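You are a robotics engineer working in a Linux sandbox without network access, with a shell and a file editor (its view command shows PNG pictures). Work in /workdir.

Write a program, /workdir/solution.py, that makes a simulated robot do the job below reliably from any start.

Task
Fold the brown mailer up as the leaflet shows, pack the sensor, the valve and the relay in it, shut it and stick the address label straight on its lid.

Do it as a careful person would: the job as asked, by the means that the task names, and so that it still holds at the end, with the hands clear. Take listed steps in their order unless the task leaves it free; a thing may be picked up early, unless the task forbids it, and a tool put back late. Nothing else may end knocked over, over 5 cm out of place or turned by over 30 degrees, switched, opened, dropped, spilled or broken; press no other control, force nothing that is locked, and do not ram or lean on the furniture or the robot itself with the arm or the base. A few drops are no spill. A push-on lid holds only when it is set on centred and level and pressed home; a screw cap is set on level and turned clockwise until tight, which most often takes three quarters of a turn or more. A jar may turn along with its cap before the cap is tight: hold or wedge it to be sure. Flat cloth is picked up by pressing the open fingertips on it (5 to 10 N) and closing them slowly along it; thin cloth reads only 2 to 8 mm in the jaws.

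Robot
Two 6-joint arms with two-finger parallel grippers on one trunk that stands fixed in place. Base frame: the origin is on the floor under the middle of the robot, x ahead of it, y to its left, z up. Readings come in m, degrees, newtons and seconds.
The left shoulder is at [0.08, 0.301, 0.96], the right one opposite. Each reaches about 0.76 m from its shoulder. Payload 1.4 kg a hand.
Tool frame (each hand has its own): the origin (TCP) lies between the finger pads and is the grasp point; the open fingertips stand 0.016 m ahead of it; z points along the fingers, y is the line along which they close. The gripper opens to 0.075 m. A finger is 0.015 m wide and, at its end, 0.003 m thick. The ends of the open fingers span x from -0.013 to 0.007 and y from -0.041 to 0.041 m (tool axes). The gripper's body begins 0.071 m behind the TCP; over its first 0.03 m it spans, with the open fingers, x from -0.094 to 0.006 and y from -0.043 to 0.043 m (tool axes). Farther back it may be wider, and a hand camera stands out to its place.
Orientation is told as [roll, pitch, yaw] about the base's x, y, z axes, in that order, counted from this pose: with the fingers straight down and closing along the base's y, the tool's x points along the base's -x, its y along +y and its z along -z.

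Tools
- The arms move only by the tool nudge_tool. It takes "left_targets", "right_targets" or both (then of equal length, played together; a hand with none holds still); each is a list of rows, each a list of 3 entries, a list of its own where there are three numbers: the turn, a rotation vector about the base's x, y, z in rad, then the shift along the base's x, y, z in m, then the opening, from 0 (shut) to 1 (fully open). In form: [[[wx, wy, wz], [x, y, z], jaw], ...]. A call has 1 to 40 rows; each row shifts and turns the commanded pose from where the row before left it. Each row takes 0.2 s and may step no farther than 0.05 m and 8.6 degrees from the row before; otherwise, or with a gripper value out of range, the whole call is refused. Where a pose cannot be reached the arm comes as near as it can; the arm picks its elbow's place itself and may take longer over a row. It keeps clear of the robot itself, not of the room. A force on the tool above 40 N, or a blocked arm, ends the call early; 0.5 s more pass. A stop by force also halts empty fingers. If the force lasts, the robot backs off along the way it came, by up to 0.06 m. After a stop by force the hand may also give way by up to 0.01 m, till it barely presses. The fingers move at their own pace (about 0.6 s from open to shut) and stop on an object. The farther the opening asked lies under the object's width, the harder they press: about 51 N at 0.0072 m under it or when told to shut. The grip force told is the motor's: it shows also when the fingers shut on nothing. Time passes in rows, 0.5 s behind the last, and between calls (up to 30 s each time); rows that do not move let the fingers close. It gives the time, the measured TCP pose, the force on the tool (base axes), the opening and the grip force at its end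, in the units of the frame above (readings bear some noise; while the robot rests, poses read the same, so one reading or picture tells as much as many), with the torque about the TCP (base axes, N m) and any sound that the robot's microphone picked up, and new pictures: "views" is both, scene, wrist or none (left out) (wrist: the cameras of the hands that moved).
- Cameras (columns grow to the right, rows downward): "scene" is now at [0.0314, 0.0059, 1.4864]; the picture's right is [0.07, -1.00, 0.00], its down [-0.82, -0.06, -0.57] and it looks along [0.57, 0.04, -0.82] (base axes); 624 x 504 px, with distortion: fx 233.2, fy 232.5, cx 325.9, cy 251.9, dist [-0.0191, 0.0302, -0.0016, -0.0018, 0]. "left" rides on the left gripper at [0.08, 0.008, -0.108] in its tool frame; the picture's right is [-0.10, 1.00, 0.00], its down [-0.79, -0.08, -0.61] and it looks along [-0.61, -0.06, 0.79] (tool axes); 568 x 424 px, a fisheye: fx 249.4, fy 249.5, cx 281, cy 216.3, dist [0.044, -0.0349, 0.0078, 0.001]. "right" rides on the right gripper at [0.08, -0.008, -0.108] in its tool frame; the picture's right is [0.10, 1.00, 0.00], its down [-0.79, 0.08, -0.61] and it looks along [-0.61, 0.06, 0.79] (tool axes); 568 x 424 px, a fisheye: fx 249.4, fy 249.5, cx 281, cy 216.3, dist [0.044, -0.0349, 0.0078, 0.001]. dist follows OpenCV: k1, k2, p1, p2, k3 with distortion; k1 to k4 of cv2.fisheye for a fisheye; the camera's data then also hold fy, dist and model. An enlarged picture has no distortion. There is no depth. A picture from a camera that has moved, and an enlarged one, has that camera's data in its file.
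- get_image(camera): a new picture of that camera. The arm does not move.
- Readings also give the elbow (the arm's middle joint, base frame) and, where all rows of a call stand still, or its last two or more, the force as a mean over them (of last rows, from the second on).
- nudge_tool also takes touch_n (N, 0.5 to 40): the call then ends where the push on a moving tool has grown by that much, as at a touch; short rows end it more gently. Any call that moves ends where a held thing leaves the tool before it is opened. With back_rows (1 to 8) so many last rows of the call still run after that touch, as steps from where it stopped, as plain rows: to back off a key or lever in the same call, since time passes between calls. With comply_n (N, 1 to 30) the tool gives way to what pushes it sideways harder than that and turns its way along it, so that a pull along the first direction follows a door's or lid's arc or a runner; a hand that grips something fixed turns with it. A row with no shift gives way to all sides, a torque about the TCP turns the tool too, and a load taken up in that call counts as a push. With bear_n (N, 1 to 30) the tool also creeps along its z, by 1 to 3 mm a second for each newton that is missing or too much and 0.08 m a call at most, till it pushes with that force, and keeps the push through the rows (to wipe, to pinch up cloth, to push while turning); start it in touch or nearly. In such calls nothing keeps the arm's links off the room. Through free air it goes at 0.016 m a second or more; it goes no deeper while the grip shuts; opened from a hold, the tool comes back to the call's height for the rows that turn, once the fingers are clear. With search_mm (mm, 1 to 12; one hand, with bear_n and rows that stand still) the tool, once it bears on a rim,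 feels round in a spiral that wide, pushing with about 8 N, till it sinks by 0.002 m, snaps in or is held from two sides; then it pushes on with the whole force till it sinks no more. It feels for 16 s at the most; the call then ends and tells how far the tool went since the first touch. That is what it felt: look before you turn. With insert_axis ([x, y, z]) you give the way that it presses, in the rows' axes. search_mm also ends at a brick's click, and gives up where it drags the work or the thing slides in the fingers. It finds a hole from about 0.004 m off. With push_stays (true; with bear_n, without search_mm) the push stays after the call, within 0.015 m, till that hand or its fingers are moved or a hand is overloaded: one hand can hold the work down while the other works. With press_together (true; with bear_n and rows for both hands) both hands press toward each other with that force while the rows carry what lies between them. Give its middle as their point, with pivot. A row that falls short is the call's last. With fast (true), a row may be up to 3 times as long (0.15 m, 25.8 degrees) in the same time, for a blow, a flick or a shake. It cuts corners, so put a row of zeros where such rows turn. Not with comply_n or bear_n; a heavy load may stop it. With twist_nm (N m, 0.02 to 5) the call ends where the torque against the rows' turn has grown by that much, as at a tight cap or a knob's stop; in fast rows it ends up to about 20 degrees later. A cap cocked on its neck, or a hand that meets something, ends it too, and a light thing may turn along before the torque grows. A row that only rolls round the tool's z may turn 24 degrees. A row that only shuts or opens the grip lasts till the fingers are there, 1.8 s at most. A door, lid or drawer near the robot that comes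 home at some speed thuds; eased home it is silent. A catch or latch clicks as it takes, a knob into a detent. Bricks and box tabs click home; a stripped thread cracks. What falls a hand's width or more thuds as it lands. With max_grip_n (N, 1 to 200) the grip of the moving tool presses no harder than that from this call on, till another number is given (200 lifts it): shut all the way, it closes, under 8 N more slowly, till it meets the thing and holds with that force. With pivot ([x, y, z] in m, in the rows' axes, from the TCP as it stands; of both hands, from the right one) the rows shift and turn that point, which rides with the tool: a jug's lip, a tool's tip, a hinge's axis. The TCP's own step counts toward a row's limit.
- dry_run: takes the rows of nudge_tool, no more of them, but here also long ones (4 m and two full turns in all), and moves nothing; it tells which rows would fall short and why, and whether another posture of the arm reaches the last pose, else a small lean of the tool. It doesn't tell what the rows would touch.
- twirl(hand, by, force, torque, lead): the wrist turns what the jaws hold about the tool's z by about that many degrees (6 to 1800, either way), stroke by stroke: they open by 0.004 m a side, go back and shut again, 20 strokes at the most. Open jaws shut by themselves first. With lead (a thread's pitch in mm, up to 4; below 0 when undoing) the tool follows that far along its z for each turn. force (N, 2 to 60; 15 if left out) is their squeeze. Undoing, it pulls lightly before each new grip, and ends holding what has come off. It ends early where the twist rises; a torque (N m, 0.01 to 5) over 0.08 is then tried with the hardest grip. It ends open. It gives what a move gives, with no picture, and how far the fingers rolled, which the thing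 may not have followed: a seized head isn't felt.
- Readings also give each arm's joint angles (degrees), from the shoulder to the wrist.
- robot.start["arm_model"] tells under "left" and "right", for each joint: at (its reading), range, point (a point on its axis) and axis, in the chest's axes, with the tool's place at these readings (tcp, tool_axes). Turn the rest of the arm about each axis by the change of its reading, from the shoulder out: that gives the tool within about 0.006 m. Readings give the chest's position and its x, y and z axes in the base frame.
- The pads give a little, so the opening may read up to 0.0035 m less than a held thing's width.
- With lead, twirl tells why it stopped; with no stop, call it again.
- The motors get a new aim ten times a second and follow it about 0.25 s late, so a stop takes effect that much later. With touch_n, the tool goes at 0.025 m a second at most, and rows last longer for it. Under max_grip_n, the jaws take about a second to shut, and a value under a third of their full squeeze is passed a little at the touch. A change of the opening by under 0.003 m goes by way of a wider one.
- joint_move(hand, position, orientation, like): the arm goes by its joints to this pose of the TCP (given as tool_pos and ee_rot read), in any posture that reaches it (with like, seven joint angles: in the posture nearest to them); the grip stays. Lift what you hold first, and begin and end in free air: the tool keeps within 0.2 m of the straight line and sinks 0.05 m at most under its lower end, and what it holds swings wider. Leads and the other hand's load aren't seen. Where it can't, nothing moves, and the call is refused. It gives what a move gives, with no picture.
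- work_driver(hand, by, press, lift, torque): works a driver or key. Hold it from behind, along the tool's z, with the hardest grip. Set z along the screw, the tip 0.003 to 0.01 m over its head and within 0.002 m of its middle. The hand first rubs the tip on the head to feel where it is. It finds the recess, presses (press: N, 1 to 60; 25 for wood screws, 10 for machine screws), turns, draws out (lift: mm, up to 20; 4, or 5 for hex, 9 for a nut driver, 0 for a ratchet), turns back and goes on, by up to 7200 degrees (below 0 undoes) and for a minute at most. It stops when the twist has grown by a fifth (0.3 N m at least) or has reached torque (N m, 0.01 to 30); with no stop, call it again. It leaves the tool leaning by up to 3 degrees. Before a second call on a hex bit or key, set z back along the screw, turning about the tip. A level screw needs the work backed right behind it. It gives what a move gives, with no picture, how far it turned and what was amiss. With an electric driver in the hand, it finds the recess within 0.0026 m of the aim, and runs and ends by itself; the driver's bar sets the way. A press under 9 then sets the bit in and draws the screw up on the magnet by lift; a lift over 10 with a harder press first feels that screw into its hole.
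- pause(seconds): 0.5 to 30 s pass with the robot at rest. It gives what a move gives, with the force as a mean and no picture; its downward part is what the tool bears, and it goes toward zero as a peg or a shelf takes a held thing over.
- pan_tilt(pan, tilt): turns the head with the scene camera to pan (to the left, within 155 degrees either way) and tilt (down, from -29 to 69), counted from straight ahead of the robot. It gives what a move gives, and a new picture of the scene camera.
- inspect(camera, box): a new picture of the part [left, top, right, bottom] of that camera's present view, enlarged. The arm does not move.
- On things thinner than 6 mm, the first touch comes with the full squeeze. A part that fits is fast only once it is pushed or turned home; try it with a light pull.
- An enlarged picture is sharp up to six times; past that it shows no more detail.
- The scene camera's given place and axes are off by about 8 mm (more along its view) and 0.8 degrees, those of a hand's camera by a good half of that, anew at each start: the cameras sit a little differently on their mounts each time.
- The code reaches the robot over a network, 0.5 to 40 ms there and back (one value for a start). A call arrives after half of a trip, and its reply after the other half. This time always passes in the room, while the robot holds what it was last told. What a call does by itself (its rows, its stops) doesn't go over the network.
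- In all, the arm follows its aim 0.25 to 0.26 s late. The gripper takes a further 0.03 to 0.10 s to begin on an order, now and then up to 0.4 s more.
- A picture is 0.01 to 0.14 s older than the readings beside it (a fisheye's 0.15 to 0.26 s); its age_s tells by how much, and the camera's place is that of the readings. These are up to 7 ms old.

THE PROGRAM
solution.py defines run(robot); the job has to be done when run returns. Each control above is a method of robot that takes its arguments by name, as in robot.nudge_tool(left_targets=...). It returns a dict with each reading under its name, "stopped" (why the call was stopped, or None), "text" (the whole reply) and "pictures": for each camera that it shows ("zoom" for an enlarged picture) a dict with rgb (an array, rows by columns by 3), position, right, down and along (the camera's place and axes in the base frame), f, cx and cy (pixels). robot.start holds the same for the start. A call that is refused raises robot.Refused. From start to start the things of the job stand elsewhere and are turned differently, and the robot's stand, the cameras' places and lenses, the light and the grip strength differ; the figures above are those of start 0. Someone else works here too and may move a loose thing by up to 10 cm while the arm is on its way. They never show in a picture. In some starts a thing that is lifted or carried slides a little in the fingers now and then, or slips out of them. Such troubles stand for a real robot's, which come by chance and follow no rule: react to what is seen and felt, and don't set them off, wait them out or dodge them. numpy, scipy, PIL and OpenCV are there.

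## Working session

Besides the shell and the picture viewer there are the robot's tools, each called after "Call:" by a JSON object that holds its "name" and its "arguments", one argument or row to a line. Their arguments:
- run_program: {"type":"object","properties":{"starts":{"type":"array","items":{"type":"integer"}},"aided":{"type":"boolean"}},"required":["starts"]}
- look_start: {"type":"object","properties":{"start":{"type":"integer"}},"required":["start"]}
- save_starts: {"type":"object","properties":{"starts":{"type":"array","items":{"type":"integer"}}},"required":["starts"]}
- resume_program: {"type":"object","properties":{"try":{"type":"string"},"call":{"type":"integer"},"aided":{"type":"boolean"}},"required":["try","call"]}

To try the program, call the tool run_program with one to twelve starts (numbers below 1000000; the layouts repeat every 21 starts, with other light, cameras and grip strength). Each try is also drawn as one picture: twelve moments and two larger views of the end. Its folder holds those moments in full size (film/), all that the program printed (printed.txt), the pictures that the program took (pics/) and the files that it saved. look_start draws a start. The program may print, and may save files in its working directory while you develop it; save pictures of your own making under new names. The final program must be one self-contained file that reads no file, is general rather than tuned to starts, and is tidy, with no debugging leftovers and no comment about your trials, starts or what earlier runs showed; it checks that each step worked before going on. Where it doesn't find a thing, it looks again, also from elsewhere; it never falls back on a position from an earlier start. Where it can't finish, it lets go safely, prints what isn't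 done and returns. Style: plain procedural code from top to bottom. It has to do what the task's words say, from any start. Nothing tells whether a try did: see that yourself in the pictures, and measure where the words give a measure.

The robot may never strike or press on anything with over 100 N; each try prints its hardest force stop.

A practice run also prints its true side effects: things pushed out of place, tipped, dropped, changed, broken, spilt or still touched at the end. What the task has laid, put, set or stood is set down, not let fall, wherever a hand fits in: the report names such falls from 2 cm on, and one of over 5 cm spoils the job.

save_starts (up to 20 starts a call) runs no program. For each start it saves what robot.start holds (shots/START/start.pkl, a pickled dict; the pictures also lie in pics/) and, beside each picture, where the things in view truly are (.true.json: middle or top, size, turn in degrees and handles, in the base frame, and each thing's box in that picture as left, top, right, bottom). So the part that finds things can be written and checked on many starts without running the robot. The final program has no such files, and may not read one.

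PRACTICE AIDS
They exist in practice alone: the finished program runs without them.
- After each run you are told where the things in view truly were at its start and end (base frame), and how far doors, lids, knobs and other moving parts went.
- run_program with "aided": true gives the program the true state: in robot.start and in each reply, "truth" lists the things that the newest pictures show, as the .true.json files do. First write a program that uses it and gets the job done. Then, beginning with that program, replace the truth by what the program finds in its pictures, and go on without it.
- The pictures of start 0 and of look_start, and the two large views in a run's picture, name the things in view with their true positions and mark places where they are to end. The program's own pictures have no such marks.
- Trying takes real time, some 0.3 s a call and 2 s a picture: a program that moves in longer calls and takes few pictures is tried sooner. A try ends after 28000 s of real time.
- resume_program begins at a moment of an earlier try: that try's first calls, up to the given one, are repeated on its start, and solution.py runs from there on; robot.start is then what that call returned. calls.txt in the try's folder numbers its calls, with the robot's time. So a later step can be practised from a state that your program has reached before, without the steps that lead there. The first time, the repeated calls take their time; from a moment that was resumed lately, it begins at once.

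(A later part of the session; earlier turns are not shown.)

Call:
{"name": "run_program", "arguments": {
  "starts": [210,211,212,213,215,216,219,220,223,224,226,228]
}}

```text
start 210: the program ran to its end; ended at 883 s after 445 calls; force stops 0; side effects: none; picture: runs/076_start210/film.png
truly, at the start (base frame, m): brown mailer middle [0.409, 0.076, 0.741], turned -54.0 degrees; sensor middle [0.376, 0.499, 0.748], turned 24.0 degrees; brown mailer inside top [0.413, 0.078, 0.743], turned -54.0 degrees; valve middle [0.571, 0.357, 0.749], turned 37.0 degrees; relay middle [0.295, 0.419, 0.75], turned 100.0 degrees; address label middle [0.511, -0.193, 0.815], turned -111.0 degrees; brown mailer left inner wall middle [0.293, 0.235, 0.741], turned to 0.0 degrees (shut 90.0, open 0.0); brown mailer left wall top middle [0.314, 0.207, 0.741], turned to 0.0 degrees (shut 90.0, open 0.0); brown mailer left outer wall middle [0.335, 0.178, 0.741], turned to -0.0 degrees (shut 90.0, open 0.0); brown mailer left back ear middle [0.413, 0.223, 0.741], turned to 0.0 degrees (shut 90.0, open 0.0); brown mailer left front ear middle [0.268, 0.116, 0.741], turned to -0.0 degrees (shut 90.0, open 0.0); brown mailer left lid wing middle [0.493, 0.269, 0.741], turned to 0.0 degrees (shut 90.0, open 0.0); label feeder middle [0.546, -0.206, 0.777], turned -111.0 degrees; brown mailer back wall middle [0.483, 0.13, 0.741], turned to -0.0 degrees (shut 90.0, open 0.0); brown mailer front wall middle [0.336, 0.022, 0.741], turned to 0.0 degrees (shut 90.0, open 0.0); brown mailer right front ear middle [0.405, -0.071, 0.741], turned to -0.0 degrees (shut 90.0, open 0.0)
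truly, at the end (base frame, m): brown mailer middle [0.418, 0.003, 0.741], turned -89.0 degrees; address label middle [0.437, -0.007, 0.806], turned -88.0 degrees; brown mailer left wall top middle [0.416, 0.093, 0.807], turned to 87.5 degrees (shut 90.0, open 0.0); brown mailer left front ear middle [0.38, 0.092, 0.775], turned to 89.5 degrees (shut 90.0, open 0.0); brown mailer left outer wall middle [0.416, 0.096, 0.774], turned to 89.5 degrees (shut 90.0, open 0.0); brown mailer left inner wall middle [0.416, 0.089, 0.775], turned to 91.9 degrees (shut 90.0, open 0.0); brown mailer left lid wing middle [0.425, 0.085, 0.78], turned to 89.2 degrees (shut 90.0, open 0.0); brown mailer left back ear middle [0.452, 0.094, 0.775], turned to 89.5 degrees (shut 90.0, open 0.0); brown mailer right wall top middle [0.42, -0.087, 0.807], turned to 87.5 degrees (shut 90.0, open 0.0); brown mailer right front ear middle [0.385, -0.088, 0.775], turned to 89.5 degrees (shut 90.0, open 0.0); label feeder middle [0.546, -0.206, 0.777], turned -111.0 degrees; brown mailer right outer wall middle [0.421, -0.091, 0.774], turned to 89.5 degrees (shut 90.0, open 0.0); brown mailer right inner wall middle [0.42, -0.084, 0.775], turned to 91.8 degrees (shut 90.0, open 0.0); brown mailer right lid wing middle [0.429, -0.079, 0.78], turned to 90.8 degrees (shut 90.0, open 0.0); brown mailer right back ear middle [0.456, -0.086, 0.775], turned to 89.5 degrees (shut 90.0, open 0.0); brown mailer front wall middle [0.356, 0.001, 0.774], turned to 84.2 degrees (shut 90.0, open 0.0)
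truly, parts that move: brown mailer left inner wall turns from 90 (shut) to 0 (open) degrees: 0 at the start, 0 to 104.4 on the way, 91.9 at the end; brown mailer left wall top turns from 90 (shut) to 0 (open) degrees: 0 at the start, 0 to 90.6 on the way, 87.5 at the end; brown mailer left outer wall turns from 90 (shut) to 0 (open) degrees: -0 at the start, -0 to 90.4 on the way, 89.5 at the end; brown mailer left back ear turns from 90 (shut) to 0 (open) degrees: 0 at the start, 0 to 172 on the way, 89.5 at the end; brown mailer left front ear turns from 90 (shut) to 0 (open) degrees: -0 at the start, -78.4 to 172 on the way, 89.5 at the end; brown mailer left lid wing turns from 90 (shut) to 0 (open) degrees: 0 at the start, 0 to 172 on the way, 89.2 at the end; brown mailer back wall turns from 90 (shut) to 0 (open) degrees: -0 at the start, -0.1 to 91.2 on the way, 84.2 at the end; brown mailer front wall turns from 90 (shut) to 0 (open) degrees: 0 at the start, 0 to 161.5 on the way, 84.2 at the end
The label lies 13 mm and 1.2 degrees off its place.
The mailer is folded, packed, shut and labelled.

start 211: the program ran to its end; ended at 904 s after 481 calls; force stops 0; side effects: none; picture: runs/076_start211/film.png
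truly, at the start (base frame, m): brown mailer middle [0.411, 0.009, 0.741], turned -79.0 degrees; sensor middle [0.532, 0.277, 0.748], turned 169.0 degrees; brown mailer inside top [0.415, 0.01, 0.743], turned -79.0 degrees; valve middle [0.412, 0.402, 0.749], turned -170.0 degrees; relay middle [0.496, 0.401, 0.75], turned -95.0 degrees; address label middle [0.513, -0.358, 0.815], turned -112.0 degrees; brown mailer left inner wall middle [0.375, 0.203, 0.741], turned to 0.0 degrees (shut 90.0, open 0.0); brown mailer left wall top middle [0.381, 0.168, 0.741], turned to 0.0 degrees (shut 90.0, open 0.0); brown mailer left outer wall middle [0.388, 0.133, 0.741], turned to -0.0 degrees (shut 90.0, open 0.0); brown mailer left front ear middle [0.301, 0.107, 0.741], turned to -0.0 degrees (shut 90.0, open 0.0); label feeder middle [0.548, -0.372, 0.777], turned -112.0 degrees; brown mailer left back ear middle [0.478, 0.14, 0.741], turned to 0.0 degrees (shut 90.0, open 0.0); brown mailer right inner wall middle [0.447, -0.185, 0.741], turned to 0.0 degrees (shut 90.0, open 0.0); brown mailer right front ear middle [0.343, -0.122, 0.741], turned to -0.0 degrees (shut 90.0, open 0.0); brown mailer right wall top middle [0.44, -0.15, 0.741], turned to 0.0 degrees (shut 90.0, open 0.0); brown mailer front wall middle [0.321, -0.008, 0.741], turned to 0.0 degrees (shut 90.0, open 0.0)
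truly, at the end (base frame, m): brown mailer middle [0.409, -0.014, 0.741], turned -93.0 degrees; address label middle [0.407, -0.031, 0.806], turned -93.0 degrees; label feeder middle [0.548, -0.372, 0.777], turned -112.0 degrees; brown mailer right wall top middle [0.403, -0.104, 0.807], turned to 88.2 degrees (shut 90.0, open 0.0); brown mailer right front ear middle [0.369, -0.102, 0.774], turned to 89.5 degrees (shut 90.0, open 0.0); brown mailer right outer wall middle [0.403, -0.107, 0.774], turned to 89.6 degrees (shut 90.0, open 0.0); brown mailer right inner wall middle [0.404, -0.1, 0.775], turned to 91.2 degrees (shut 90.0, open 0.0); brown mailer right lid wing middle [0.406, -0.096, 0.78], turned to 90.7 degrees (shut 90.0, open 0.0); brown mailer left wall top middle [0.414, 0.076, 0.807], turned to 88.2 degrees (shut 90.0, open 0.0); brown mailer left front ear middle [0.379, 0.078, 0.774], turned to 89.6 degrees (shut 90.0, open 0.0); brown mailer left outer wall middle [0.414, 0.079, 0.774], turned to 89.6 degrees (shut 90.0, open 0.0); brown mailer left inner wall middle [0.414, 0.072, 0.775], turned to 91.1 degrees (shut 90.0, open 0.0); brown mailer left lid wing middle [0.415, 0.067, 0.78], turned to 90.7 degrees (shut 90.0, open 0.0); brown mailer front wall middle [0.348, -0.011, 0.774], turned to 86.6 degrees (shut 90.0, open 0.0); brown mailer tuck flap middle [0.353, -0.011, 0.773], turned to 87.1 degrees (shut 90.0, open 0.0); brown mailer lid middle [0.41, -0.014, 0.804], turned to 92.3 degrees (shut 90.0, open 0.0)
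truly, parts that move: brown mailer left inner wall turns from 90 (shut) to 0 (open) degrees: 0 at the start, 0 to 111.3 on the way, 91.1 at the end; brown mailer left wall top turns from 90 (shut) to 0 (open) degrees: 0 at the start, 0 to 98.8 on the way, 88.2 at the end; brown mailer left outer wall turns from 90 (shut) to 0 (open) degrees: -0 at the start, -0 to 90.4 on the way, 89.6 at the end; brown mailer left front ear turns from 90 (shut) to 0 (open) degrees: -0 at the start, -78.8 to 172 on the way, 89.6 at the end; brown mailer left back ear turns from 90 (shut) to 0 (open) degrees: 0 at the start, 0 to 172 on the way, 89.5 at the end; brown mailer right inner wall turns from 90 (shut) to 0 (open) degrees: 0 at the start, 0 to 116 on the way, 91.2 at the end; brown mailer right front ear turns from 90 (shut) to 0 (open) degrees: -0 at the start, -78.8 to 172 on the way, 89.5 at the end; brown mailer right wall top turns from 90 (shut) to 0 (open) degrees: 0 at the start, 0 to 91 on the way, 88.2 at the end
The label lies 1 mm and 0.5 degrees off its place.
The mailer is folded, packed, shut and labelled.

start 212: the program ran to its end; ended at 954 s after 504 calls; force stops 0; side effects: none; picture: runs/076_start212/film.png
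truly, at the start (base frame, m): brown mailer middle [0.354, 0.08, 0.741], turned -106.0 degrees; sensor middle [0.54, 0.234, 0.748], turned 23.0 degrees; brown mailer inside top [0.358, 0.079, 0.743], turned -106.0 degrees; valve middle [0.318, 0.438, 0.749], turned -50.0 degrees; relay middle [0.483, 0.371, 0.75], turned -16.0 degrees; address label middle [0.435, -0.265, 0.815], turned -116.0 degrees; brown mailer right front ear middle [0.235, -0.007, 0.741], turned to -0.0 degrees (shut 90.0, open 0.0); brown mailer right outer wall middle [0.319, -0.041, 0.741], turned to -0.0 degrees (shut 90.0, open 0.0); brown mailer right wall top middle [0.31, -0.075, 0.741], turned to 0.0 degrees (shut 90.0, open 0.0); brown mailer right inner wall middle [0.3, -0.109, 0.741], turned to 0.0 degrees (shut 90.0, open 0.0); brown mailer left inner wall middle [0.409, 0.27, 0.741], turned to 0.0 degrees (shut 90.0, open 0.0); brown mailer left wall top middle [0.399, 0.236, 0.741], turned to 0.0 degrees (shut 90.0, open 0.0); brown mailer left front ear middle [0.3, 0.217, 0.741], turned to -0.0 degrees (shut 90.0, open 0.0); brown mailer front wall middle [0.267, 0.105, 0.741], turned to 0.0 degrees (shut 90.0, open 0.0); brown mailer left outer wall middle [0.389, 0.201, 0.741], turned to -0.0 degrees (shut 90.0, open 0.0); brown mailer right back ear middle [0.409, -0.056, 0.741], turned to 0.0 degrees (shut 90.0, open 0.0)
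truly, at the end (base frame, m): brown mailer middle [0.398, 0.014, 0.741], turned -87.0 degrees; address label middle [0.398, 0.0, 0.805], turned -85.0 degrees; label feeder middle [0.469, -0.281, 0.777], turned -116.0 degrees; brown mailer left wall top middle [0.393, 0.104, 0.807], turned to 88.1 degrees (shut 90.0, open 0.0); brown mailer left front ear middle [0.357, 0.102, 0.775], turned to 89.5 degrees (shut 90.0, open 0.0); brown mailer left outer wall middle [0.393, 0.108, 0.774], turned to 89.5 degrees (shut 90.0, open 0.0); brown mailer left inner wall middle [0.393, 0.101, 0.775], turned to 91.2 degrees (shut 90.0, open 0.0); brown mailer left lid wing middle [0.402, 0.096, 0.78], turned to 90.6 degrees (shut 90.0, open 0.0); brown mailer left back ear middle [0.429, 0.106, 0.775], turned to 89.5 degrees (shut 90.0, open 0.0); brown mailer right wall top middle [0.403, -0.076, 0.807], turned to 88.5 degrees (shut 90.0, open 0.0); brown mailer right front ear middle [0.367, -0.078, 0.775], turned to 89.5 degrees (shut 90.0, open 0.0); brown mailer right outer wall middle [0.403, -0.079, 0.774], turned to 89.5 degrees (shut 90.0, open 0.0); brown mailer right inner wall middle [0.402, -0.072, 0.775], turned to 90.9 degrees (shut 90.0, open 0.0); brown mailer right lid wing middle [0.411, -0.067, 0.78], turned to 90.6 degrees (shut 90.0, open 0.0); brown mailer right back ear middle [0.439, -0.074, 0.775], turned to 89.5 degrees (shut 90.0, open 0.0); brown mailer front wall middle [0.336, 0.011, 0.774], turned to 84.3 degrees (shut 90.0, open 0.0)
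truly, parts that move: brown mailer right front ear turns from 90 (shut) to 0 (open) degrees: -0 at the start, -78.5 to 172 on the way, 89.5 at the end; brown mailer right outer wall turns from 90 (shut) to 0 (open) degrees: -0 at the start, -1 to 90.4 on the way, 89.5 at the end; brown mailer right wall top turns from 90 (shut) to 0 (open) degrees: 0 at the start, 0 to 99.1 on the way, 88.5 at the end; brown mailer right inner wall turns from 90 (shut) to 0 (open) degrees: 0 at the start, -0.1 to 110.7 on the way, 90.9 at the end; brown mailer left inner wall turns from 90 (shut) to 0 (open) degrees: 0 at the start, 0 to 108.4 on the way, 91.2 at the end; brown mailer left wall top turns from 90 (shut) to 0 (open) degrees: 0 at the start, 0 to 90.5 on the way, 88.1 at the end; brown mailer left front ear turns from 90 (shut) to 0 (open) degrees: -0 at the start, -78.5 to 172 on the way, 89.5 at the end; brown mailer front wall turns from 90 (shut) to 0 (open) degrees: 0 at the start, 0 to 161.6 on the way, 84.3 at the end
The label lies 7 mm and 1.5 degrees off its place.
The mailer is folded, packed, shut and labelled.

start 213: the program ran to its end; ended at 999 s after 520 calls; force stops 0; side effects: none; picture: runs/076_start213/film.png
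truly, at the start (base frame, m): brown mailer middle [0.54, -0.035, 0.742], turned 41.0 degrees; sensor middle [0.515, 0.316, 0.748], turned 94.0 degrees; brown mailer inside top [0.537, -0.032, 0.743], turned 41.0 degrees; valve middle [0.604, 0.206, 0.749], turned 36.0 degrees; relay middle [0.438, 0.277, 0.75], turned 106.0 degrees; address label middle [0.356, -0.446, 0.815], turned -78.0 degrees; brown mailer left back ear middle [0.393, -0.042, 0.742], turned to -0.0 degrees (shut 90.0, open 0.0); brown mailer left inner wall middle [0.39, -0.163, 0.742], turned to 0.0 degrees (shut 90.0, open 0.0); brown mailer left wall top middle [0.417, -0.14, 0.741], turned to 0.0 degrees (shut 90.0, open 0.0); brown mailer left outer wall middle [0.444, -0.117, 0.742], turned to -0.0 degrees (shut 90.0, open 0.0); brown mailer left lid wing middle [0.341, 0.034, 0.742], turned to 0.1 degrees (shut 90.0, open 0.0); brown mailer back wall middle [0.48, 0.034, 0.742], turned to -0.0 degrees (shut 90.0, open 0.0); brown mailer left front ear middle [0.51, -0.179, 0.742], turned to -0.0 degrees (shut 90.0, open 0.0); brown mailer lid middle [0.422, 0.103, 0.742], turned to 0.0 degrees (shut 90.0, open 0.0); brown mailer tuck flap middle [0.366, 0.168, 0.742], turned to 0.0 degrees (shut 90.0, open 0.0); brown mailer front wall middle [0.599, -0.105, 0.742], turned to 0.0 degrees (shut 90.0, open 0.0)
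truly, at the end (base frame, m): brown mailer middle [0.411, -0.015, 0.741], turned -93.0 degrees; address label middle [0.41, -0.036, 0.806], turned -92.0 degrees; label feeder middle [0.392, -0.438, 0.777], turned -78.0 degrees; brown mailer right wall top middle [0.407, -0.105, 0.807], turned to 87.8 degrees (shut 90.0, open 0.0); brown mailer right front ear middle [0.371, -0.103, 0.775], turned to 89.5 degrees (shut 90.0, open 0.0); brown mailer right outer wall middle [0.406, -0.108, 0.774], turned to 89.5 degrees (shut 90.0, open 0.0); brown mailer right inner wall middle [0.407, -0.101, 0.775], turned to 91.5 degrees (shut 90.0, open 0.0); brown mailer right lid wing middle [0.412, -0.096, 0.78], turned to 91.0 degrees (shut 90.0, open 0.0); brown mailer left wall top middle [0.415, 0.076, 0.807], turned to 87.4 degrees (shut 90.0, open 0.0); brown mailer left front ear middle [0.379, 0.077, 0.775], turned to 89.5 degrees (shut 90.0, open 0.0); brown mailer right back ear middle [0.441, -0.106, 0.774], turned to 89.5 degrees (shut 90.0, open 0.0); brown mailer left outer wall middle [0.415, 0.079, 0.774], turned to 89.5 degrees (shut 90.0, open 0.0); brown mailer left inner wall middle [0.415, 0.072, 0.775], turned to 92.0 degrees (shut 90.0, open 0.0); brown mailer left lid wing middle [0.42, 0.067, 0.78], turned to 90.1 degrees (shut 90.0, open 0.0); brown mailer left back ear middle [0.449, 0.074, 0.774], turned to 89.5 degrees (shut 90.0, open 0.0); brown mailer front wall middle [0.349, -0.012, 0.774], turned to 84.3 degrees (shut 90.0, open 0.0)
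truly, parts that move: brown mailer left back ear turns from 90 (shut) to 0 (open) degrees: -0 at the start, -0 to 172 on the way, 89.5 at the end; brown mailer left inner wall turns from 90 (shut) to 0 (open) degrees: 0 at the start, 0 to 101.4 on the way, 92 at the end; brown mailer left wall top turns from 90 (shut) to 0 (open) degrees: 0 at the start, -0.1 to 98.6 on the way, 87.4 at the end; brown mailer left outer wall turns from 90 (shut) to 0 (open) degrees: -0 at the start, -0 to 90.4 on the way, 89.5 at the end; brown mailer left lid wing turns from 90 (shut) to 0 (open) degrees: 0.1 at the start, 0.1 to 172 on the way, 90.1 at the end; brown mailer back wall turns from 90 (shut) to 0 (open) degrees: -0 at the start, -0.5 to 91.2 on the way, 87 at the end; brown mailer left front ear turns from 90 (shut) to 0 (open) degrees: -0 at the start, -78.8 to 172 on the way, 89.5 at the end; brown mailer lid turns from 90 (shut) to 0 (open) degrees: 0 at the start, -19.8 to 95.3 on the way, 95.3 at the end
The label lies 4 mm and 0.7 degrees off its place.
The mailer is folded, packed, shut and labelled.

start 215: the program ran to its end; ended at 953 s after 499 calls; force stops 0; side effects: none; picture: runs/076_start215/film.png
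truly, at the start (base frame, m): brown mailer middle [0.375, -0.156, 0.741], turned -58.0 degrees; sensor middle [0.358, 0.171, 0.748], turned 119.0 degrees; brown mailer inside top [0.378, -0.154, 0.743], turned -58.0 degrees; valve middle [0.507, 0.277, 0.749], turned -22.0 degrees; relay middle [0.504, 0.167, 0.75], turned 134.0 degrees; address label middle [0.546, -0.409, 0.815], turned -54.0 degrees; brown mailer left inner wall middle [0.27, 0.011, 0.741], turned to 0.0 degrees (shut 90.0, open 0.0); brown mailer front wall middle [0.297, -0.204, 0.741], turned to 0.0 degrees (shut 90.0, open 0.0); brown mailer left front ear middle [0.237, -0.105, 0.741], turned to -0.0 degrees (shut 90.0, open 0.0); brown mailer left wall top middle [0.289, -0.019, 0.741], turned to 0.0 degrees (shut 90.0, open 0.0); brown mailer left back ear middle [0.39, -0.01, 0.741], turned to 0.0 degrees (shut 90.0, open 0.0); brown mailer left outer wall middle [0.308, -0.049, 0.741], turned to -0.0 degrees (shut 90.0, open 0.0); brown mailer left lid wing middle [0.473, 0.031, 0.741], turned to 0.0 degrees (shut 90.0, open 0.0); brown mailer right front ear middle [0.36, -0.302, 0.741], turned to -0.0 degrees (shut 90.0, open 0.0); brown mailer back wall middle [0.452, -0.107, 0.741], turned to -0.0 degrees (shut 90.0, open 0.0); brown mailer right outer wall middle [0.441, -0.263, 0.741], turned to -0.0 degrees (shut 90.0, open 0.0)
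truly, at the end (base frame, m): brown mailer middle [0.406, -0.019, 0.741], turned -94.0 degrees; address label middle [0.406, -0.041, 0.806], turned -94.0 degrees; brown mailer right wall top middle [0.399, -0.109, 0.807], turned to 88.0 degrees (shut 90.0, open 0.0); label feeder middle [0.576, -0.387, 0.777], turned -54.0 degrees; brown mailer right front ear middle [0.363, -0.106, 0.775], turned to 89.5 degrees (shut 90.0, open 0.0); brown mailer right outer wall middle [0.399, -0.113, 0.774], turned to 89.5 degrees (shut 90.0, open 0.0); brown mailer right inner wall middle [0.399, -0.105, 0.775], turned to 91.4 degrees (shut 90.0, open 0.0); brown mailer right lid wing middle [0.406, -0.101, 0.78], turned to 91.7 degrees (shut 90.0, open 0.0); brown mailer right back ear middle [0.434, -0.112, 0.774], turned to 89.5 degrees (shut 90.0, open 0.0); brown mailer left wall top middle [0.413, 0.071, 0.807], turned to 87.9 degrees (shut 90.0, open 0.0); brown mailer left front ear middle [0.377, 0.073, 0.775], turned to 89.5 degrees (shut 90.0, open 0.0); brown mailer left outer wall middle [0.413, 0.074, 0.774], turned to 89.5 degrees (shut 90.0, open 0.0); brown mailer left inner wall middle [0.413, 0.067, 0.775], turned to 91.4 degrees (shut 90.0, open 0.0); brown mailer left lid wing middle [0.419, 0.061, 0.78], turned to 91.5 degrees (shut 90.0, open 0.0); brown mailer left back ear middle [0.448, 0.068, 0.774], turned to 89.5 degrees (shut 90.0, open 0.0); brown mailer lid middle [0.412, -0.02, 0.805], turned to 95.9 degrees (shut 90.0, open 0.0)
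truly, parts that move: brown mailer left inner wall turns from 90 (shut) to 0 (open) degrees: 0 at the start, 0 to 108.5 on the way, 91.4 at the end; brown mailer front wall turns from 90 (shut) to 0 (open) degrees: 0 at the start, 0 to 161.9 on the way, 84.3 at the end; brown mailer left front ear turns from 90 (shut) to 0 (open) degrees: -0 at the start, -78.8 to 172 on the way, 89.5 at the end; brown mailer left wall top turns from 90 (shut) to 0 (open) degrees: 0 at the start, 0 to 98.3 on the way, 87.9 at the end; brown mailer left back ear turns from 90 (shut) to 0 (open) degrees: 0 at the start, 0 to 172 on the way, 89.5 at the end; brown mailer left outer wall turns from 90 (shut) to 0 (open) degrees: -0 at the start, -0 to 90.4 on the way, 89.5 at the end; brown mailer left lid wing turns from 90 (shut) to 0 (open) degrees: 0 at the start, 0 to 172 on the way, 91.5 at the end; brown mailer right front ear turns from 90 (shut) to 0 (open) degrees: -0 at the start, -78.8 to 172 on the way, 89.5 at the end
The label lies 4 mm and 1.1 degrees off its place.
The mailer is folded, packed, shut and labelled.

start 216: the program ran to its end; ended at 1072 s after 568 calls; force stops 0; side effects: none; picture: runs/076_start216/film.png
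truly, at the start (base frame, m): brown mailer middle [0.448, -0.119, 0.741], turned 51.0 degrees; sensor middle [0.36, 0.202, 0.748], turned 98.0 degrees; brown mailer inside top [0.445, -0.116, 0.743], turned 51.0 degrees; valve middle [0.519, 0.158, 0.749], turned 111.0 degrees; relay middle [0.578, 0.236, 0.75], turned -174.0 degrees; address label middle [0.571, -0.378, 0.815], turned -83.0 degrees; brown mailer left back ear middle [0.305, -0.152, 0.741], turned to 0.0 degrees (shut 90.0, open 0.0); brown mailer left lid wing middle [0.24, -0.086, 0.741], turned to 0.0 degrees (shut 90.0, open 0.0); brown mailer left outer wall middle [0.368, -0.216, 0.741], turned to -0.0 degrees (shut 90.0, open 0.0); brown mailer left wall top middle [0.345, -0.244, 0.741], turned to 0.0 degrees (shut 90.0, open 0.0); brown mailer back wall middle [0.377, -0.061, 0.741], turned to -0.0 degrees (shut 90.0, open 0.0); brown mailer left inner wall middle [0.323, -0.271, 0.741], turned to 0.0 degrees (shut 90.0, open 0.0); brown mailer lid middle [0.307, -0.004, 0.741], turned to -0.0 degrees (shut 90.0, open 0.0); brown mailer left front ear middle [0.444, -0.266, 0.741], turned to -0.0 degrees (shut 90.0, open 0.0); brown mailer tuck flap middle [0.241, 0.051, 0.741], turned to -0.0 degrees (shut 90.0, open 0.0); brown mailer front wall middle [0.519, -0.177, 0.741], turned to 0.0 degrees (shut 90.0, open 0.0)
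truly, at the end (base frame, m): brown mailer middle [0.411, -0.017, 0.741], turned -94.0 degrees; address label middle [0.409, -0.04, 0.806], turned -96.0 degrees; brown mailer right wall top middle [0.405, -0.107, 0.807], turned to 87.2 degrees (shut 90.0, open 0.0); brown mailer right front ear middle [0.369, -0.104, 0.775], turned to 89.5 degrees (shut 90.0, open 0.0); brown mailer right outer wall middle [0.405, -0.11, 0.774], turned to 89.6 degrees (shut 90.0, open 0.0); brown mailer right inner wall middle [0.405, -0.103, 0.775], turned to 92.2 degrees (shut 90.0, open 0.0); brown mailer right lid wing middle [0.408, -0.098, 0.78], turned to 90.8 degrees (shut 90.0, open 0.0); label feeder middle [0.608, -0.373, 0.777], turned -83.0 degrees; brown mailer left front ear middle [0.382, 0.076, 0.775], turned to 89.6 degrees (shut 90.0, open 0.0); brown mailer left wall top middle [0.418, 0.073, 0.807], turned to 87.3 degrees (shut 90.0, open 0.0); brown mailer left outer wall middle [0.418, 0.077, 0.774], turned to 89.6 degrees (shut 90.0, open 0.0); brown mailer left inner wall middle [0.418, 0.07, 0.775], turned to 92.1 degrees (shut 90.0, open 0.0); brown mailer left lid wing middle [0.42, 0.065, 0.78], turned to 89.2 degrees (shut 90.0, open 0.0); brown mailer lid middle [0.414, -0.017, 0.804], turned to 93.0 degrees (shut 90.0, open 0.0); brown mailer front wall middle [0.349, -0.012, 0.774], turned to 84.2 degrees (shut 90.0, open 0.0); brown mailer tuck flap middle [0.356, -0.013, 0.773], turned to 86.3 degrees (shut 90.0, open 0.0)
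truly, parts that move: brown mailer left back ear turns from 90 (shut) to 0 (open) degrees: 0 at the start, 0 to 172 on the way, 89.5 at the end; brown mailer left lid wing turns from 90 (shut) to 0 (open) degrees: 0 at the start, 0 to 172 on the way, 89.2 at the end; brown mailer left outer wall turns from 90 (shut) to 0 (open) degrees: -0 at the start, -0 to 90.5 on the way, 89.6 at the end; brown mailer left wall top turns from 90 (shut) to 0 (open) degrees: 0 at the start, 0 to 99.3 on the way, 87.3 at the end; brown mailer back wall turns from 90 (shut) to 0 (open) degrees: -0 at the start, -1.3 to 91.2 on the way, 89.3 at the end; brown mailer left inner wall turns from 90 (shut) to 0 (open) degrees: 0 at the start, 0 to 108.1 on the way, 92.1 at the end; brown mailer lid turns from 90 (shut) to 0 (open) degrees: -0 at the start, -18.3 to 93 on the way, 93 at the end; brown mailer left front ear turns from 90 (shut) to 0 (open) degrees: -0 at the start, -77.3 to 172 on the way, 89.6 at the end
The label lies 6 mm and 1.3 degrees off its place.
The mailer is folded, packed, shut and labelled.

start 219: the program ran to its end; ended at 981 s after 527 calls; force stops 0; side effects: none; picture: runs/076_start219/film.png
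truly, at the start (base frame, m): brown mailer middle [0.371, -0.023, 0.741], turned -95.0 degrees; sensor middle [0.407, 0.294, 0.748], turned -88.0 degrees; brown mailer inside top [0.375, -0.024, 0.743], turned -95.0 degrees; valve middle [0.479, 0.212, 0.749], turned -100.0 degrees; relay middle [0.33, 0.267, 0.75], turned 9.0 degrees; address label middle [0.569, -0.414, 0.815], turned -105.0 degrees; brown mailer right front ear middle [0.271, -0.131, 0.741], turned to -0.0 degrees (shut 90.0, open 0.0); brown mailer front wall middle [0.28, -0.015, 0.741], turned to 0.0 degrees (shut 90.0, open 0.0); brown mailer right outer wall middle [0.36, -0.149, 0.741], turned to -0.0 degrees (shut 90.0, open 0.0); brown mailer right wall top middle [0.357, -0.185, 0.741], turned to 0.0 degrees (shut 90.0, open 0.0); brown mailer right inner wall middle [0.353, -0.22, 0.741], turned to 0.0 degrees (shut 90.0, open 0.0); brown mailer left front ear middle [0.292, 0.1, 0.741], turned to -0.0 degrees (shut 90.0, open 0.0); brown mailer right back ear middle [0.451, -0.147, 0.741], turned to 0.0 degrees (shut 90.0, open 0.0); brown mailer back wall middle [0.463, -0.032, 0.741], turned to -0.0 degrees (shut 90.0, open 0.0); brown mailer left outer wall middle [0.383, 0.102, 0.741], turned to -0.0 degrees (shut 90.0, open 0.0); brown mailer left wall top middle [0.386, 0.138, 0.741], turned to 0.0 degrees (shut 90.0, open 0.0)
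truly, at the end (base frame, m): brown mailer middle [0.408, -0.014, 0.741], turned -94.0 degrees; address label middle [0.407, -0.033, 0.805], turned -94.0 degrees; brown mailer right wall top middle [0.401, -0.104, 0.807], turned to 88.5 degrees (shut 90.0, open 0.0); brown mailer right front ear middle [0.365, -0.102, 0.775], turned to 89.5 degrees (shut 90.0, open 0.0); brown mailer right outer wall middle [0.401, -0.108, 0.774], turned to 89.5 degrees (shut 90.0, open 0.0); brown mailer right inner wall middle [0.401, -0.101, 0.775], turned to 90.9 degrees (shut 90.0, open 0.0); brown mailer right lid wing middle [0.41, -0.096, 0.78], turned to 90.8 degrees (shut 90.0, open 0.0); brown mailer right back ear middle [0.437, -0.107, 0.775], turned to 89.5 degrees (shut 90.0, open 0.0); brown mailer left front ear middle [0.379, 0.078, 0.775], turned to 89.5 degrees (shut 90.0, open 0.0); label feeder middle [0.605, -0.424, 0.777], turned -105.0 degrees; brown mailer left wall top middle [0.415, 0.076, 0.807], turned to 88.3 degrees (shut 90.0, open 0.0); brown mailer left outer wall middle [0.415, 0.079, 0.774], turned to 89.5 degrees (shut 90.0, open 0.0); brown mailer left inner wall middle [0.415, 0.072, 0.775], turned to 91.0 degrees (shut 90.0, open 0.0); brown mailer left lid wing middle [0.422, 0.066, 0.78], turned to 91.1 degrees (shut 90.0, open 0.0); brown mailer left back ear middle [0.451, 0.073, 0.775], turned to 89.5 degrees (shut 90.0, open 0.0); brown mailer front wall middle [0.346, -0.01, 0.774], turned to 84.3 degrees (shut 90.0, open 0.0)
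truly, parts that move: brown mailer right front ear turns from 90 (shut) to 0 (open) degrees: -0 at the start, -78.3 to 172 on the way, 89.5 at the end; brown mailer front wall turns from 90 (shut) to 0 (open) degrees: 0 at the start, 0 to 161.6 on the way, 84.3 at the end; brown mailer right outer wall turns from 90 (shut) to 0 (open) degrees: -0 at the start, -0 to 90.5 on the way, 89.5 at the end; brown mailer right wall top turns from 90 (shut) to 0 (open) degrees: 0 at the start, 0 to 91 on the way, 88.5 at the end; brown mailer right inner wall turns from 90 (shut) to 0 (open) degrees: 0 at the start, 0 to 109.1 on the way, 90.9 at the end; brown mailer left front ear turns from 90 (shut) to 0 (open) degrees: -0 at the start, -78.3 to 172 on the way, 89.5 at the end; brown mailer right back ear turns from 90 (shut) to 0 (open) degrees: 0 at the start, 0 to 172 on the way, 89.5 at the end; brown mailer back wall turns from 90 (shut) to 0 (open) degrees: -0 at the start, -0.8 to 91.2 on the way, 84.7 at the end
The label lies 4 mm and 0.9 degrees off its place.
The mailer is folded, packed, shut and labelled.

start 220: the program ran to its end; ended at 1003 s after 522 calls; force stops 1, the hardest at 40 N; side effects: none; picture: runs/076_start220/film.png
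truly, at the start (base frame, m): brown mailer middle [0.495, 0.05, 0.741], turned 144.0 degrees; sensor middle [0.477, 0.463, 0.748], turned -39.0 degrees; brown mailer inside top [0.493, 0.046, 0.743], turned 144.0 degrees; valve middle [0.413, 0.331, 0.749], turned 20.0 degrees; relay middle [0.593, 0.321, 0.75], turned 124.0 degrees; address label middle [0.558, -0.38, 0.815], turned -82.0 degrees; brown mailer right lid wing middle [0.302, -0.036, 0.741], turned to -0.0 degrees (shut 90.0, open 0.0); brown mailer lid middle [0.389, -0.098, 0.741], turned to -0.0 degrees (shut 90.0, open 0.0); brown mailer tuck flap middle [0.338, -0.167, 0.741], turned to -0.0 degrees (shut 90.0, open 0.0); brown mailer right back ear middle [0.348, 0.045, 0.741], turned to -0.0 degrees (shut 90.0, open 0.0); brown mailer back wall middle [0.441, -0.025, 0.741], turned to -0.0 degrees (shut 90.0, open 0.0); brown mailer left lid wing middle [0.474, -0.16, 0.741], turned to 0.0 degrees (shut 90.0, open 0.0); brown mailer left back ear middle [0.536, -0.092, 0.741], turned to 0.0 degrees (shut 90.0, open 0.0); brown mailer right outer wall middle [0.393, 0.123, 0.741], turned to -0.0 degrees (shut 90.0, open 0.0); brown mailer right wall top middle [0.364, 0.144, 0.741], turned to -0.0 degrees (shut 90.0, open 0.0); brown mailer right inner wall middle [0.335, 0.165, 0.741], turned to -0.0 degrees (shut 90.0, open 0.0)
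truly, at the end (base frame, m): brown mailer middle [0.409, 0.013, 0.741], turned -93.0 degrees; address label middle [0.412, -0.011, 0.806], turned -93.0 degrees; brown mailer left wall top middle [0.414, 0.103, 0.807], turned to 87.5 degrees (shut 90.0, open 0.0); brown mailer left front ear middle [0.379, 0.104, 0.774], turned to 89.5 degrees (shut 90.0, open 0.0); brown mailer right wall top middle [0.405, -0.078, 0.807], turned to 86.9 degrees (shut 90.0, open 0.0); label feeder middle [0.595, -0.375, 0.777], turned -82.0 degrees; brown mailer left outer wall middle [0.414, 0.106, 0.774], turned to 89.5 degrees (shut 90.0, open 0.0); brown mailer right front ear middle [0.37, -0.076, 0.774], turned to 89.5 degrees (shut 90.0, open 0.0); brown mailer left inner wall middle [0.414, 0.099, 0.775], turned to 91.9 degrees (shut 90.0, open 0.0); brown mailer right outer wall middle [0.405, -0.081, 0.774], turned to 89.5 degrees (shut 90.0, open 0.0); brown mailer left lid wing middle [0.42, 0.094, 0.78], turned to 89.2 degrees (shut 90.0, open 0.0); brown mailer right inner wall middle [0.405, -0.074, 0.775], turned to 92.5 degrees (shut 90.0, open 0.0); brown mailer right lid wing middle [0.412, -0.069, 0.78], turned to 92.6 degrees (shut 90.0, open 0.0); brown mailer left back ear middle [0.449, 0.101, 0.774], turned to 89.5 degrees (shut 90.0, open 0.0); brown mailer right back ear middle [0.44, -0.079, 0.774], turned to 89.5 degrees (shut 90.0, open 0.0); brown mailer front wall middle [0.349, 0.016, 0.774], turned to 86.6 degrees (shut 90.0, open 0.0)
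truly, parts that move: brown mailer right lid wing turns from 90 (shut) to 0 (open) degrees: -0 at the start, -0 to 172 on the way, 92.6 at the end; brown mailer lid turns from 90 (shut) to 0 (open) degrees: -0 at the start, -23.8 to 96.2 on the way, 96.2 at the end; brown mailer tuck flap turns from 90 (shut) to 0 (open) degrees: -0 at the start, -0 to 115.6 on the way, 82.8 at the end; brown mailer right back ear turns from 90 (shut) to 0 (open) degrees: -0 at the start, -0.1 to 172 on the way, 89.5 at the end; brown mailer back wall turns from 90 (shut) to 0 (open) degrees: -0 at the start, -1.1 to 91.2 on the way, 86.1 at the end; brown mailer left lid wing turns from 90 (shut) to 0 (open) degrees: 0 at the start, 0 to 172 on the way, 89.2 at the end; brown mailer left back ear turns from 90 (shut) to 0 (open) degrees: 0 at the start, 0 to 172 on the way, 89.5 at the end; brown mailer right outer wall turns from 90 (shut) to 0 (open) degrees: -0 at the start, -0 to 90.4 on the way, 89.5 at the end
The label lies 6 mm and 0.2 degrees off its place.
The mailer is folded, packed, shut and labelled.

start 223: the program ran to its end; ended at 942 s after 500 calls; force stops 0; side effects: none; picture: runs/076_start223/film.png
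truly, at the start (base frame, m): brown mailer middle [0.437, -0.119, 0.741], turned -72.0 degrees; sensor middle [0.412, 0.259, 0.748], turned -90.0 degrees; brown mailer inside top [0.441, -0.118, 0.743], turned -72.0 degrees; valve middle [0.555, 0.149, 0.749], turned 92.0 degrees; relay middle [0.506, 0.235, 0.75], turned -4.0 degrees; address label middle [0.588, -0.373, 0.815], turned -112.0 degrees; brown mailer front wall middle [0.351, -0.146, 0.741], turned to 0.0 degrees (shut 90.0, open 0.0); brown mailer right front ear middle [0.387, -0.257, 0.741], turned to -0.0 degrees (shut 90.0, open 0.0); brown mailer right outer wall middle [0.476, -0.239, 0.741], turned to -0.0 degrees (shut 90.0, open 0.0); brown mailer left front ear middle [0.316, -0.035, 0.741], turned to -0.0 degrees (shut 90.0, open 0.0); brown mailer right wall top middle [0.487, -0.273, 0.741], turned to 0.0 degrees (shut 90.0, open 0.0); brown mailer right inner wall middle [0.497, -0.307, 0.741], turned to 0.0 degrees (shut 90.0, open 0.0); brown mailer left outer wall middle [0.399, 0.001, 0.741], turned to -0.0 degrees (shut 90.0, open 0.0); brown mailer back wall middle [0.525, -0.091, 0.741], turned to -0.0 degrees (shut 90.0, open 0.0); brown mailer right back ear middle [0.559, -0.202, 0.741], turned to 0.0 degrees (shut 90.0, open 0.0); brown mailer left wall top middle [0.388, 0.035, 0.741], turned to 0.0 degrees (shut 90.0, open 0.0)
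truly, at the end (base frame, m): brown mailer middle [0.402, -0.016, 0.741], turned -93.0 degrees; address label middle [0.399, -0.033, 0.806], turned -93.0 degrees; brown mailer right wall top middle [0.397, -0.106, 0.807], turned to 86.6 degrees (shut 90.0, open 0.0); brown mailer right front ear middle [0.363, -0.104, 0.774], turned to 89.5 degrees (shut 90.0, open 0.0); brown mailer right outer wall middle [0.396, -0.109, 0.774], turned to 89.6 degrees (shut 90.0, open 0.0); brown mailer right inner wall middle [0.397, -0.102, 0.775], turned to 92.7 degrees (shut 90.0, open 0.0); brown mailer right lid wing middle [0.401, -0.098, 0.78], turned to 90.3 degrees (shut 90.0, open 0.0); brown mailer left wall top middle [0.407, 0.074, 0.807], turned to 86.5 degrees (shut 90.0, open 0.0); brown mailer left front ear middle [0.373, 0.076, 0.774], turned to 89.5 degrees (shut 90.0, open 0.0); brown mailer left outer wall middle [0.407, 0.078, 0.774], turned to 89.6 degrees (shut 90.0, open 0.0); brown mailer left inner wall middle [0.407, 0.071, 0.775], turned to 92.8 degrees (shut 90.0, open 0.0); label feeder middle [0.623, -0.387, 0.777], turned -112.0 degrees; brown mailer left lid wing middle [0.41, 0.066, 0.78], turned to 90.9 degrees (shut 90.0, open 0.0); brown mailer front wall middle [0.342, -0.012, 0.774], turned to 87.6 degrees (shut 90.0, open 0.0); brown mailer lid middle [0.405, -0.016, 0.804], turned to 93.7 degrees (shut 90.0, open 0.0); brown mailer tuck flap middle [0.347, -0.012, 0.773], turned to 85.6 degrees (shut 90.0, open 0.0)
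truly, parts that move: brown mailer front wall turns from 90 (shut) to 0 (open) degrees: 0 at the start, 0 to 161.7 on the way, 87.6 at the end; brown mailer right front ear turns from 90 (shut) to 0 (open) degrees: -0 at the start, -78.8 to 172 on the way, 89.5 at the end; brown mailer right outer wall turns from 90 (shut) to 0 (open) degrees: -0 at the start, -0 to 90.4 on the way, 89.6 at the end; brown mailer left front ear turns from 90 (shut) to 0 (open) degrees: -0 at the start, -78.8 to 172 on the way, 89.5 at the end; brown mailer right wall top turns from 90 (shut) to 0 (open) degrees: 0 at the start, 0 to 90.4 on the way, 86.6 at the end; brown mailer right inner wall turns from 90 (shut) to 0 (open) degrees: 0 at the start, -0.1 to 113.4 on the way, 92.7 at the end; brown mailer left outer wall turns from 90 (shut) to 0 (open) degrees: -0 at the start, -0 to 90.4 on the way, 89.6 at the end; brown mailer back wall turns from 90 (shut) to 0 (open) degrees: -0 at the start, -0.5 to 91.1 on the way, 88.6 at the end
The label lies 2 mm and 0.3 degrees off its place.
The mailer is folded, packed, shut and labelled.

start 224: the program ran to its end; ended at 992 s after 519 calls; force stops 0; side effects: none; picture: runs/076_start224/film.png
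truly, at the start (base frame, m): brown mailer middle [0.447, -0.108, 0.741], turned 44.0 degrees; sensor middle [0.609, 0.274, 0.748], turned 51.0 degrees; brown mailer inside top [0.444, -0.105, 0.743], turned 44.0 degrees; valve middle [0.401, 0.317, 0.749], turned -56.0 degrees; relay middle [0.31, 0.216, 0.75], turned 101.0 degrees; address label middle [0.462, -0.415, 0.815], turned -70.0 degrees; brown mailer left back ear middle [0.3, -0.123, 0.741], turned to 0.0 degrees (shut 90.0, open 0.0); brown mailer left outer wall middle [0.356, -0.195, 0.741], turned to -0.0 degrees (shut 90.0, open 0.0); brown mailer left wall top middle [0.33, -0.22, 0.741], turned to 0.0 degrees (shut 90.0, open 0.0); brown mailer left lid wing middle [0.244, -0.05, 0.741], turned to 0.0 degrees (shut 90.0, open 0.0); brown mailer left inner wall middle [0.304, -0.244, 0.741], turned to 0.0 degrees (shut 90.0, open 0.0); brown mailer right lid wing middle [0.397, 0.097, 0.741], turned to 0.0 degrees (shut 90.0, open 0.0); brown mailer back wall middle [0.383, -0.042, 0.741], turned to -0.0 degrees (shut 90.0, open 0.0); brown mailer lid middle [0.321, 0.023, 0.741], turned to -0.0 degrees (shut 90.0, open 0.0); brown mailer left front ear middle [0.425, -0.253, 0.741], turned to -0.0 degrees (shut 90.0, open 0.0); brown mailer tuck flap middle [0.261, 0.085, 0.741], turned to -0.0 degrees (shut 90.0, open 0.0)
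truly, at the end (base frame, m): brown mailer middle [0.411, -0.023, 0.741], turned -89.0 degrees; address label middle [0.412, -0.043, 0.806], turned -88.0 degrees; label feeder middle [0.497, -0.402, 0.777], turned -70.0 degrees; brown mailer right wall top middle [0.412, -0.113, 0.807], turned to 87.1 degrees (shut 90.0, open 0.0); brown mailer right front ear middle [0.379, -0.113, 0.773], turned to 89.5 degrees (shut 90.0, open 0.0); brown mailer right outer wall middle [0.413, -0.116, 0.774], turned to 89.6 degrees (shut 90.0, open 0.0); brown mailer right inner wall middle [0.412, -0.109, 0.775], turned to 92.2 degrees (shut 90.0, open 0.0); brown mailer right lid wing middle [0.418, -0.104, 0.78], turned to 90.8 degrees (shut 90.0, open 0.0); brown mailer left wall top middle [0.41, 0.068, 0.807], turned to 87.1 degrees (shut 90.0, open 0.0); brown mailer right back ear middle [0.447, -0.112, 0.774], turned to 89.5 degrees (shut 90.0, open 0.0); brown mailer left front ear middle [0.377, 0.067, 0.773], turned to 89.5 degrees (shut 90.0, open 0.0); brown mailer left outer wall middle [0.41, 0.071, 0.774], turned to 89.6 degrees (shut 90.0, open 0.0); brown mailer left inner wall middle [0.41, 0.064, 0.775], turned to 92.2 degrees (shut 90.0, open 0.0); brown mailer left lid wing middle [0.416, 0.059, 0.78], turned to 91.4 degrees (shut 90.0, open 0.0); brown mailer left back ear middle [0.445, 0.068, 0.774], turned to 89.5 degrees (shut 90.0, open 0.0); brown mailer front wall middle [0.351, -0.023, 0.774], turned to 88.5 degrees (shut 90.0, open 0.0)
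truly, parts that move: brown mailer left back ear turns from 90 (shut) to 0 (open) degrees: 0 at the start, 0 to 172 on the way, 89.5 at the end; brown mailer left outer wall turns from 90 (shut) to 0 (open) degrees: -0 at the start, -0 to 90.4 on the way, 89.6 at the end; brown mailer left wall top turns from 90 (shut) to 0 (open) degrees: 0 at the start, -0.1 to 99 on the way, 87.1 at the end; brown mailer left lid wing turns from 90 (shut) to 0 (open) degrees: 0 at the start, 0 to 172 on the way, 91.4 at the end; brown mailer left inner wall turns from 90 (shut) to 0 (open) degrees: 0 at the start, 0 to 108.6 on the way, 92.2 at the end; brown mailer right lid wing turns from 90 (shut) to 0 (open) degrees: 0 at the start, 0 to 172 on the way, 90.8 at the end; brown mailer back wall turns from 90 (shut) to 0 (open) degrees: -0 at the start, -0.2 to 91.2 on the way, 86.5 at the end; brown mailer lid turns from 90 (shut) to 0 (open) degrees: -0 at the start, -21.8 to 95.8 on the way, 95.7 at the end
The label lies 4 mm and 0.7 degrees off its place.
The mailer is folded, packed, shut and labelled.

start 226: the program ran to its end; ended at 919 s after 480 calls; force stops 0; side effects: none; picture: runs/076_start226/film.png
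truly, at the start (base frame, m): brown mailer middle [0.309, 0.081, 0.741], turned -77.0 degrees; sensor middle [0.476, 0.338, 0.748], turned -85.0 degrees; brown mailer inside top [0.313, 0.082, 0.743], turned -77.0 degrees; valve middle [0.293, 0.368, 0.749], turned 66.0 degrees; relay middle [0.398, 0.353, 0.75], turned -64.0 degrees; address label middle [0.533, -0.23, 0.815], turned -115.0 degrees; brown mailer left inner wall middle [0.263, 0.273, 0.741], turned to 0.0 degrees (shut 90.0, open 0.0); brown mailer right front ear middle [0.249, -0.053, 0.741], turned to -0.0 degrees (shut 90.0, open 0.0); brown mailer left wall top middle [0.272, 0.238, 0.741], turned to 0.0 degrees (shut 90.0, open 0.0); brown mailer right outer wall middle [0.339, -0.042, 0.741], turned to -0.0 degrees (shut 90.0, open 0.0); brown mailer front wall middle [0.221, 0.06, 0.741], turned to 0.0 degrees (shut 90.0, open 0.0); brown mailer left back ear middle [0.37, 0.215, 0.741], turned to 0.0 degrees (shut 90.0, open 0.0); brown mailer right wall top middle [0.347, -0.076, 0.741], turned to 0.0 degrees (shut 90.0, open 0.0); brown mailer left outer wall middle [0.28, 0.204, 0.741], turned to -0.0 degrees (shut 90.0, open 0.0); brown mailer right inner wall middle [0.355, -0.111, 0.741], turned to 0.0 degrees (shut 90.0, open 0.0); brown mailer left lid wing middle [0.462, 0.227, 0.741], turned to 0.0 degrees (shut 90.0, open 0.0)
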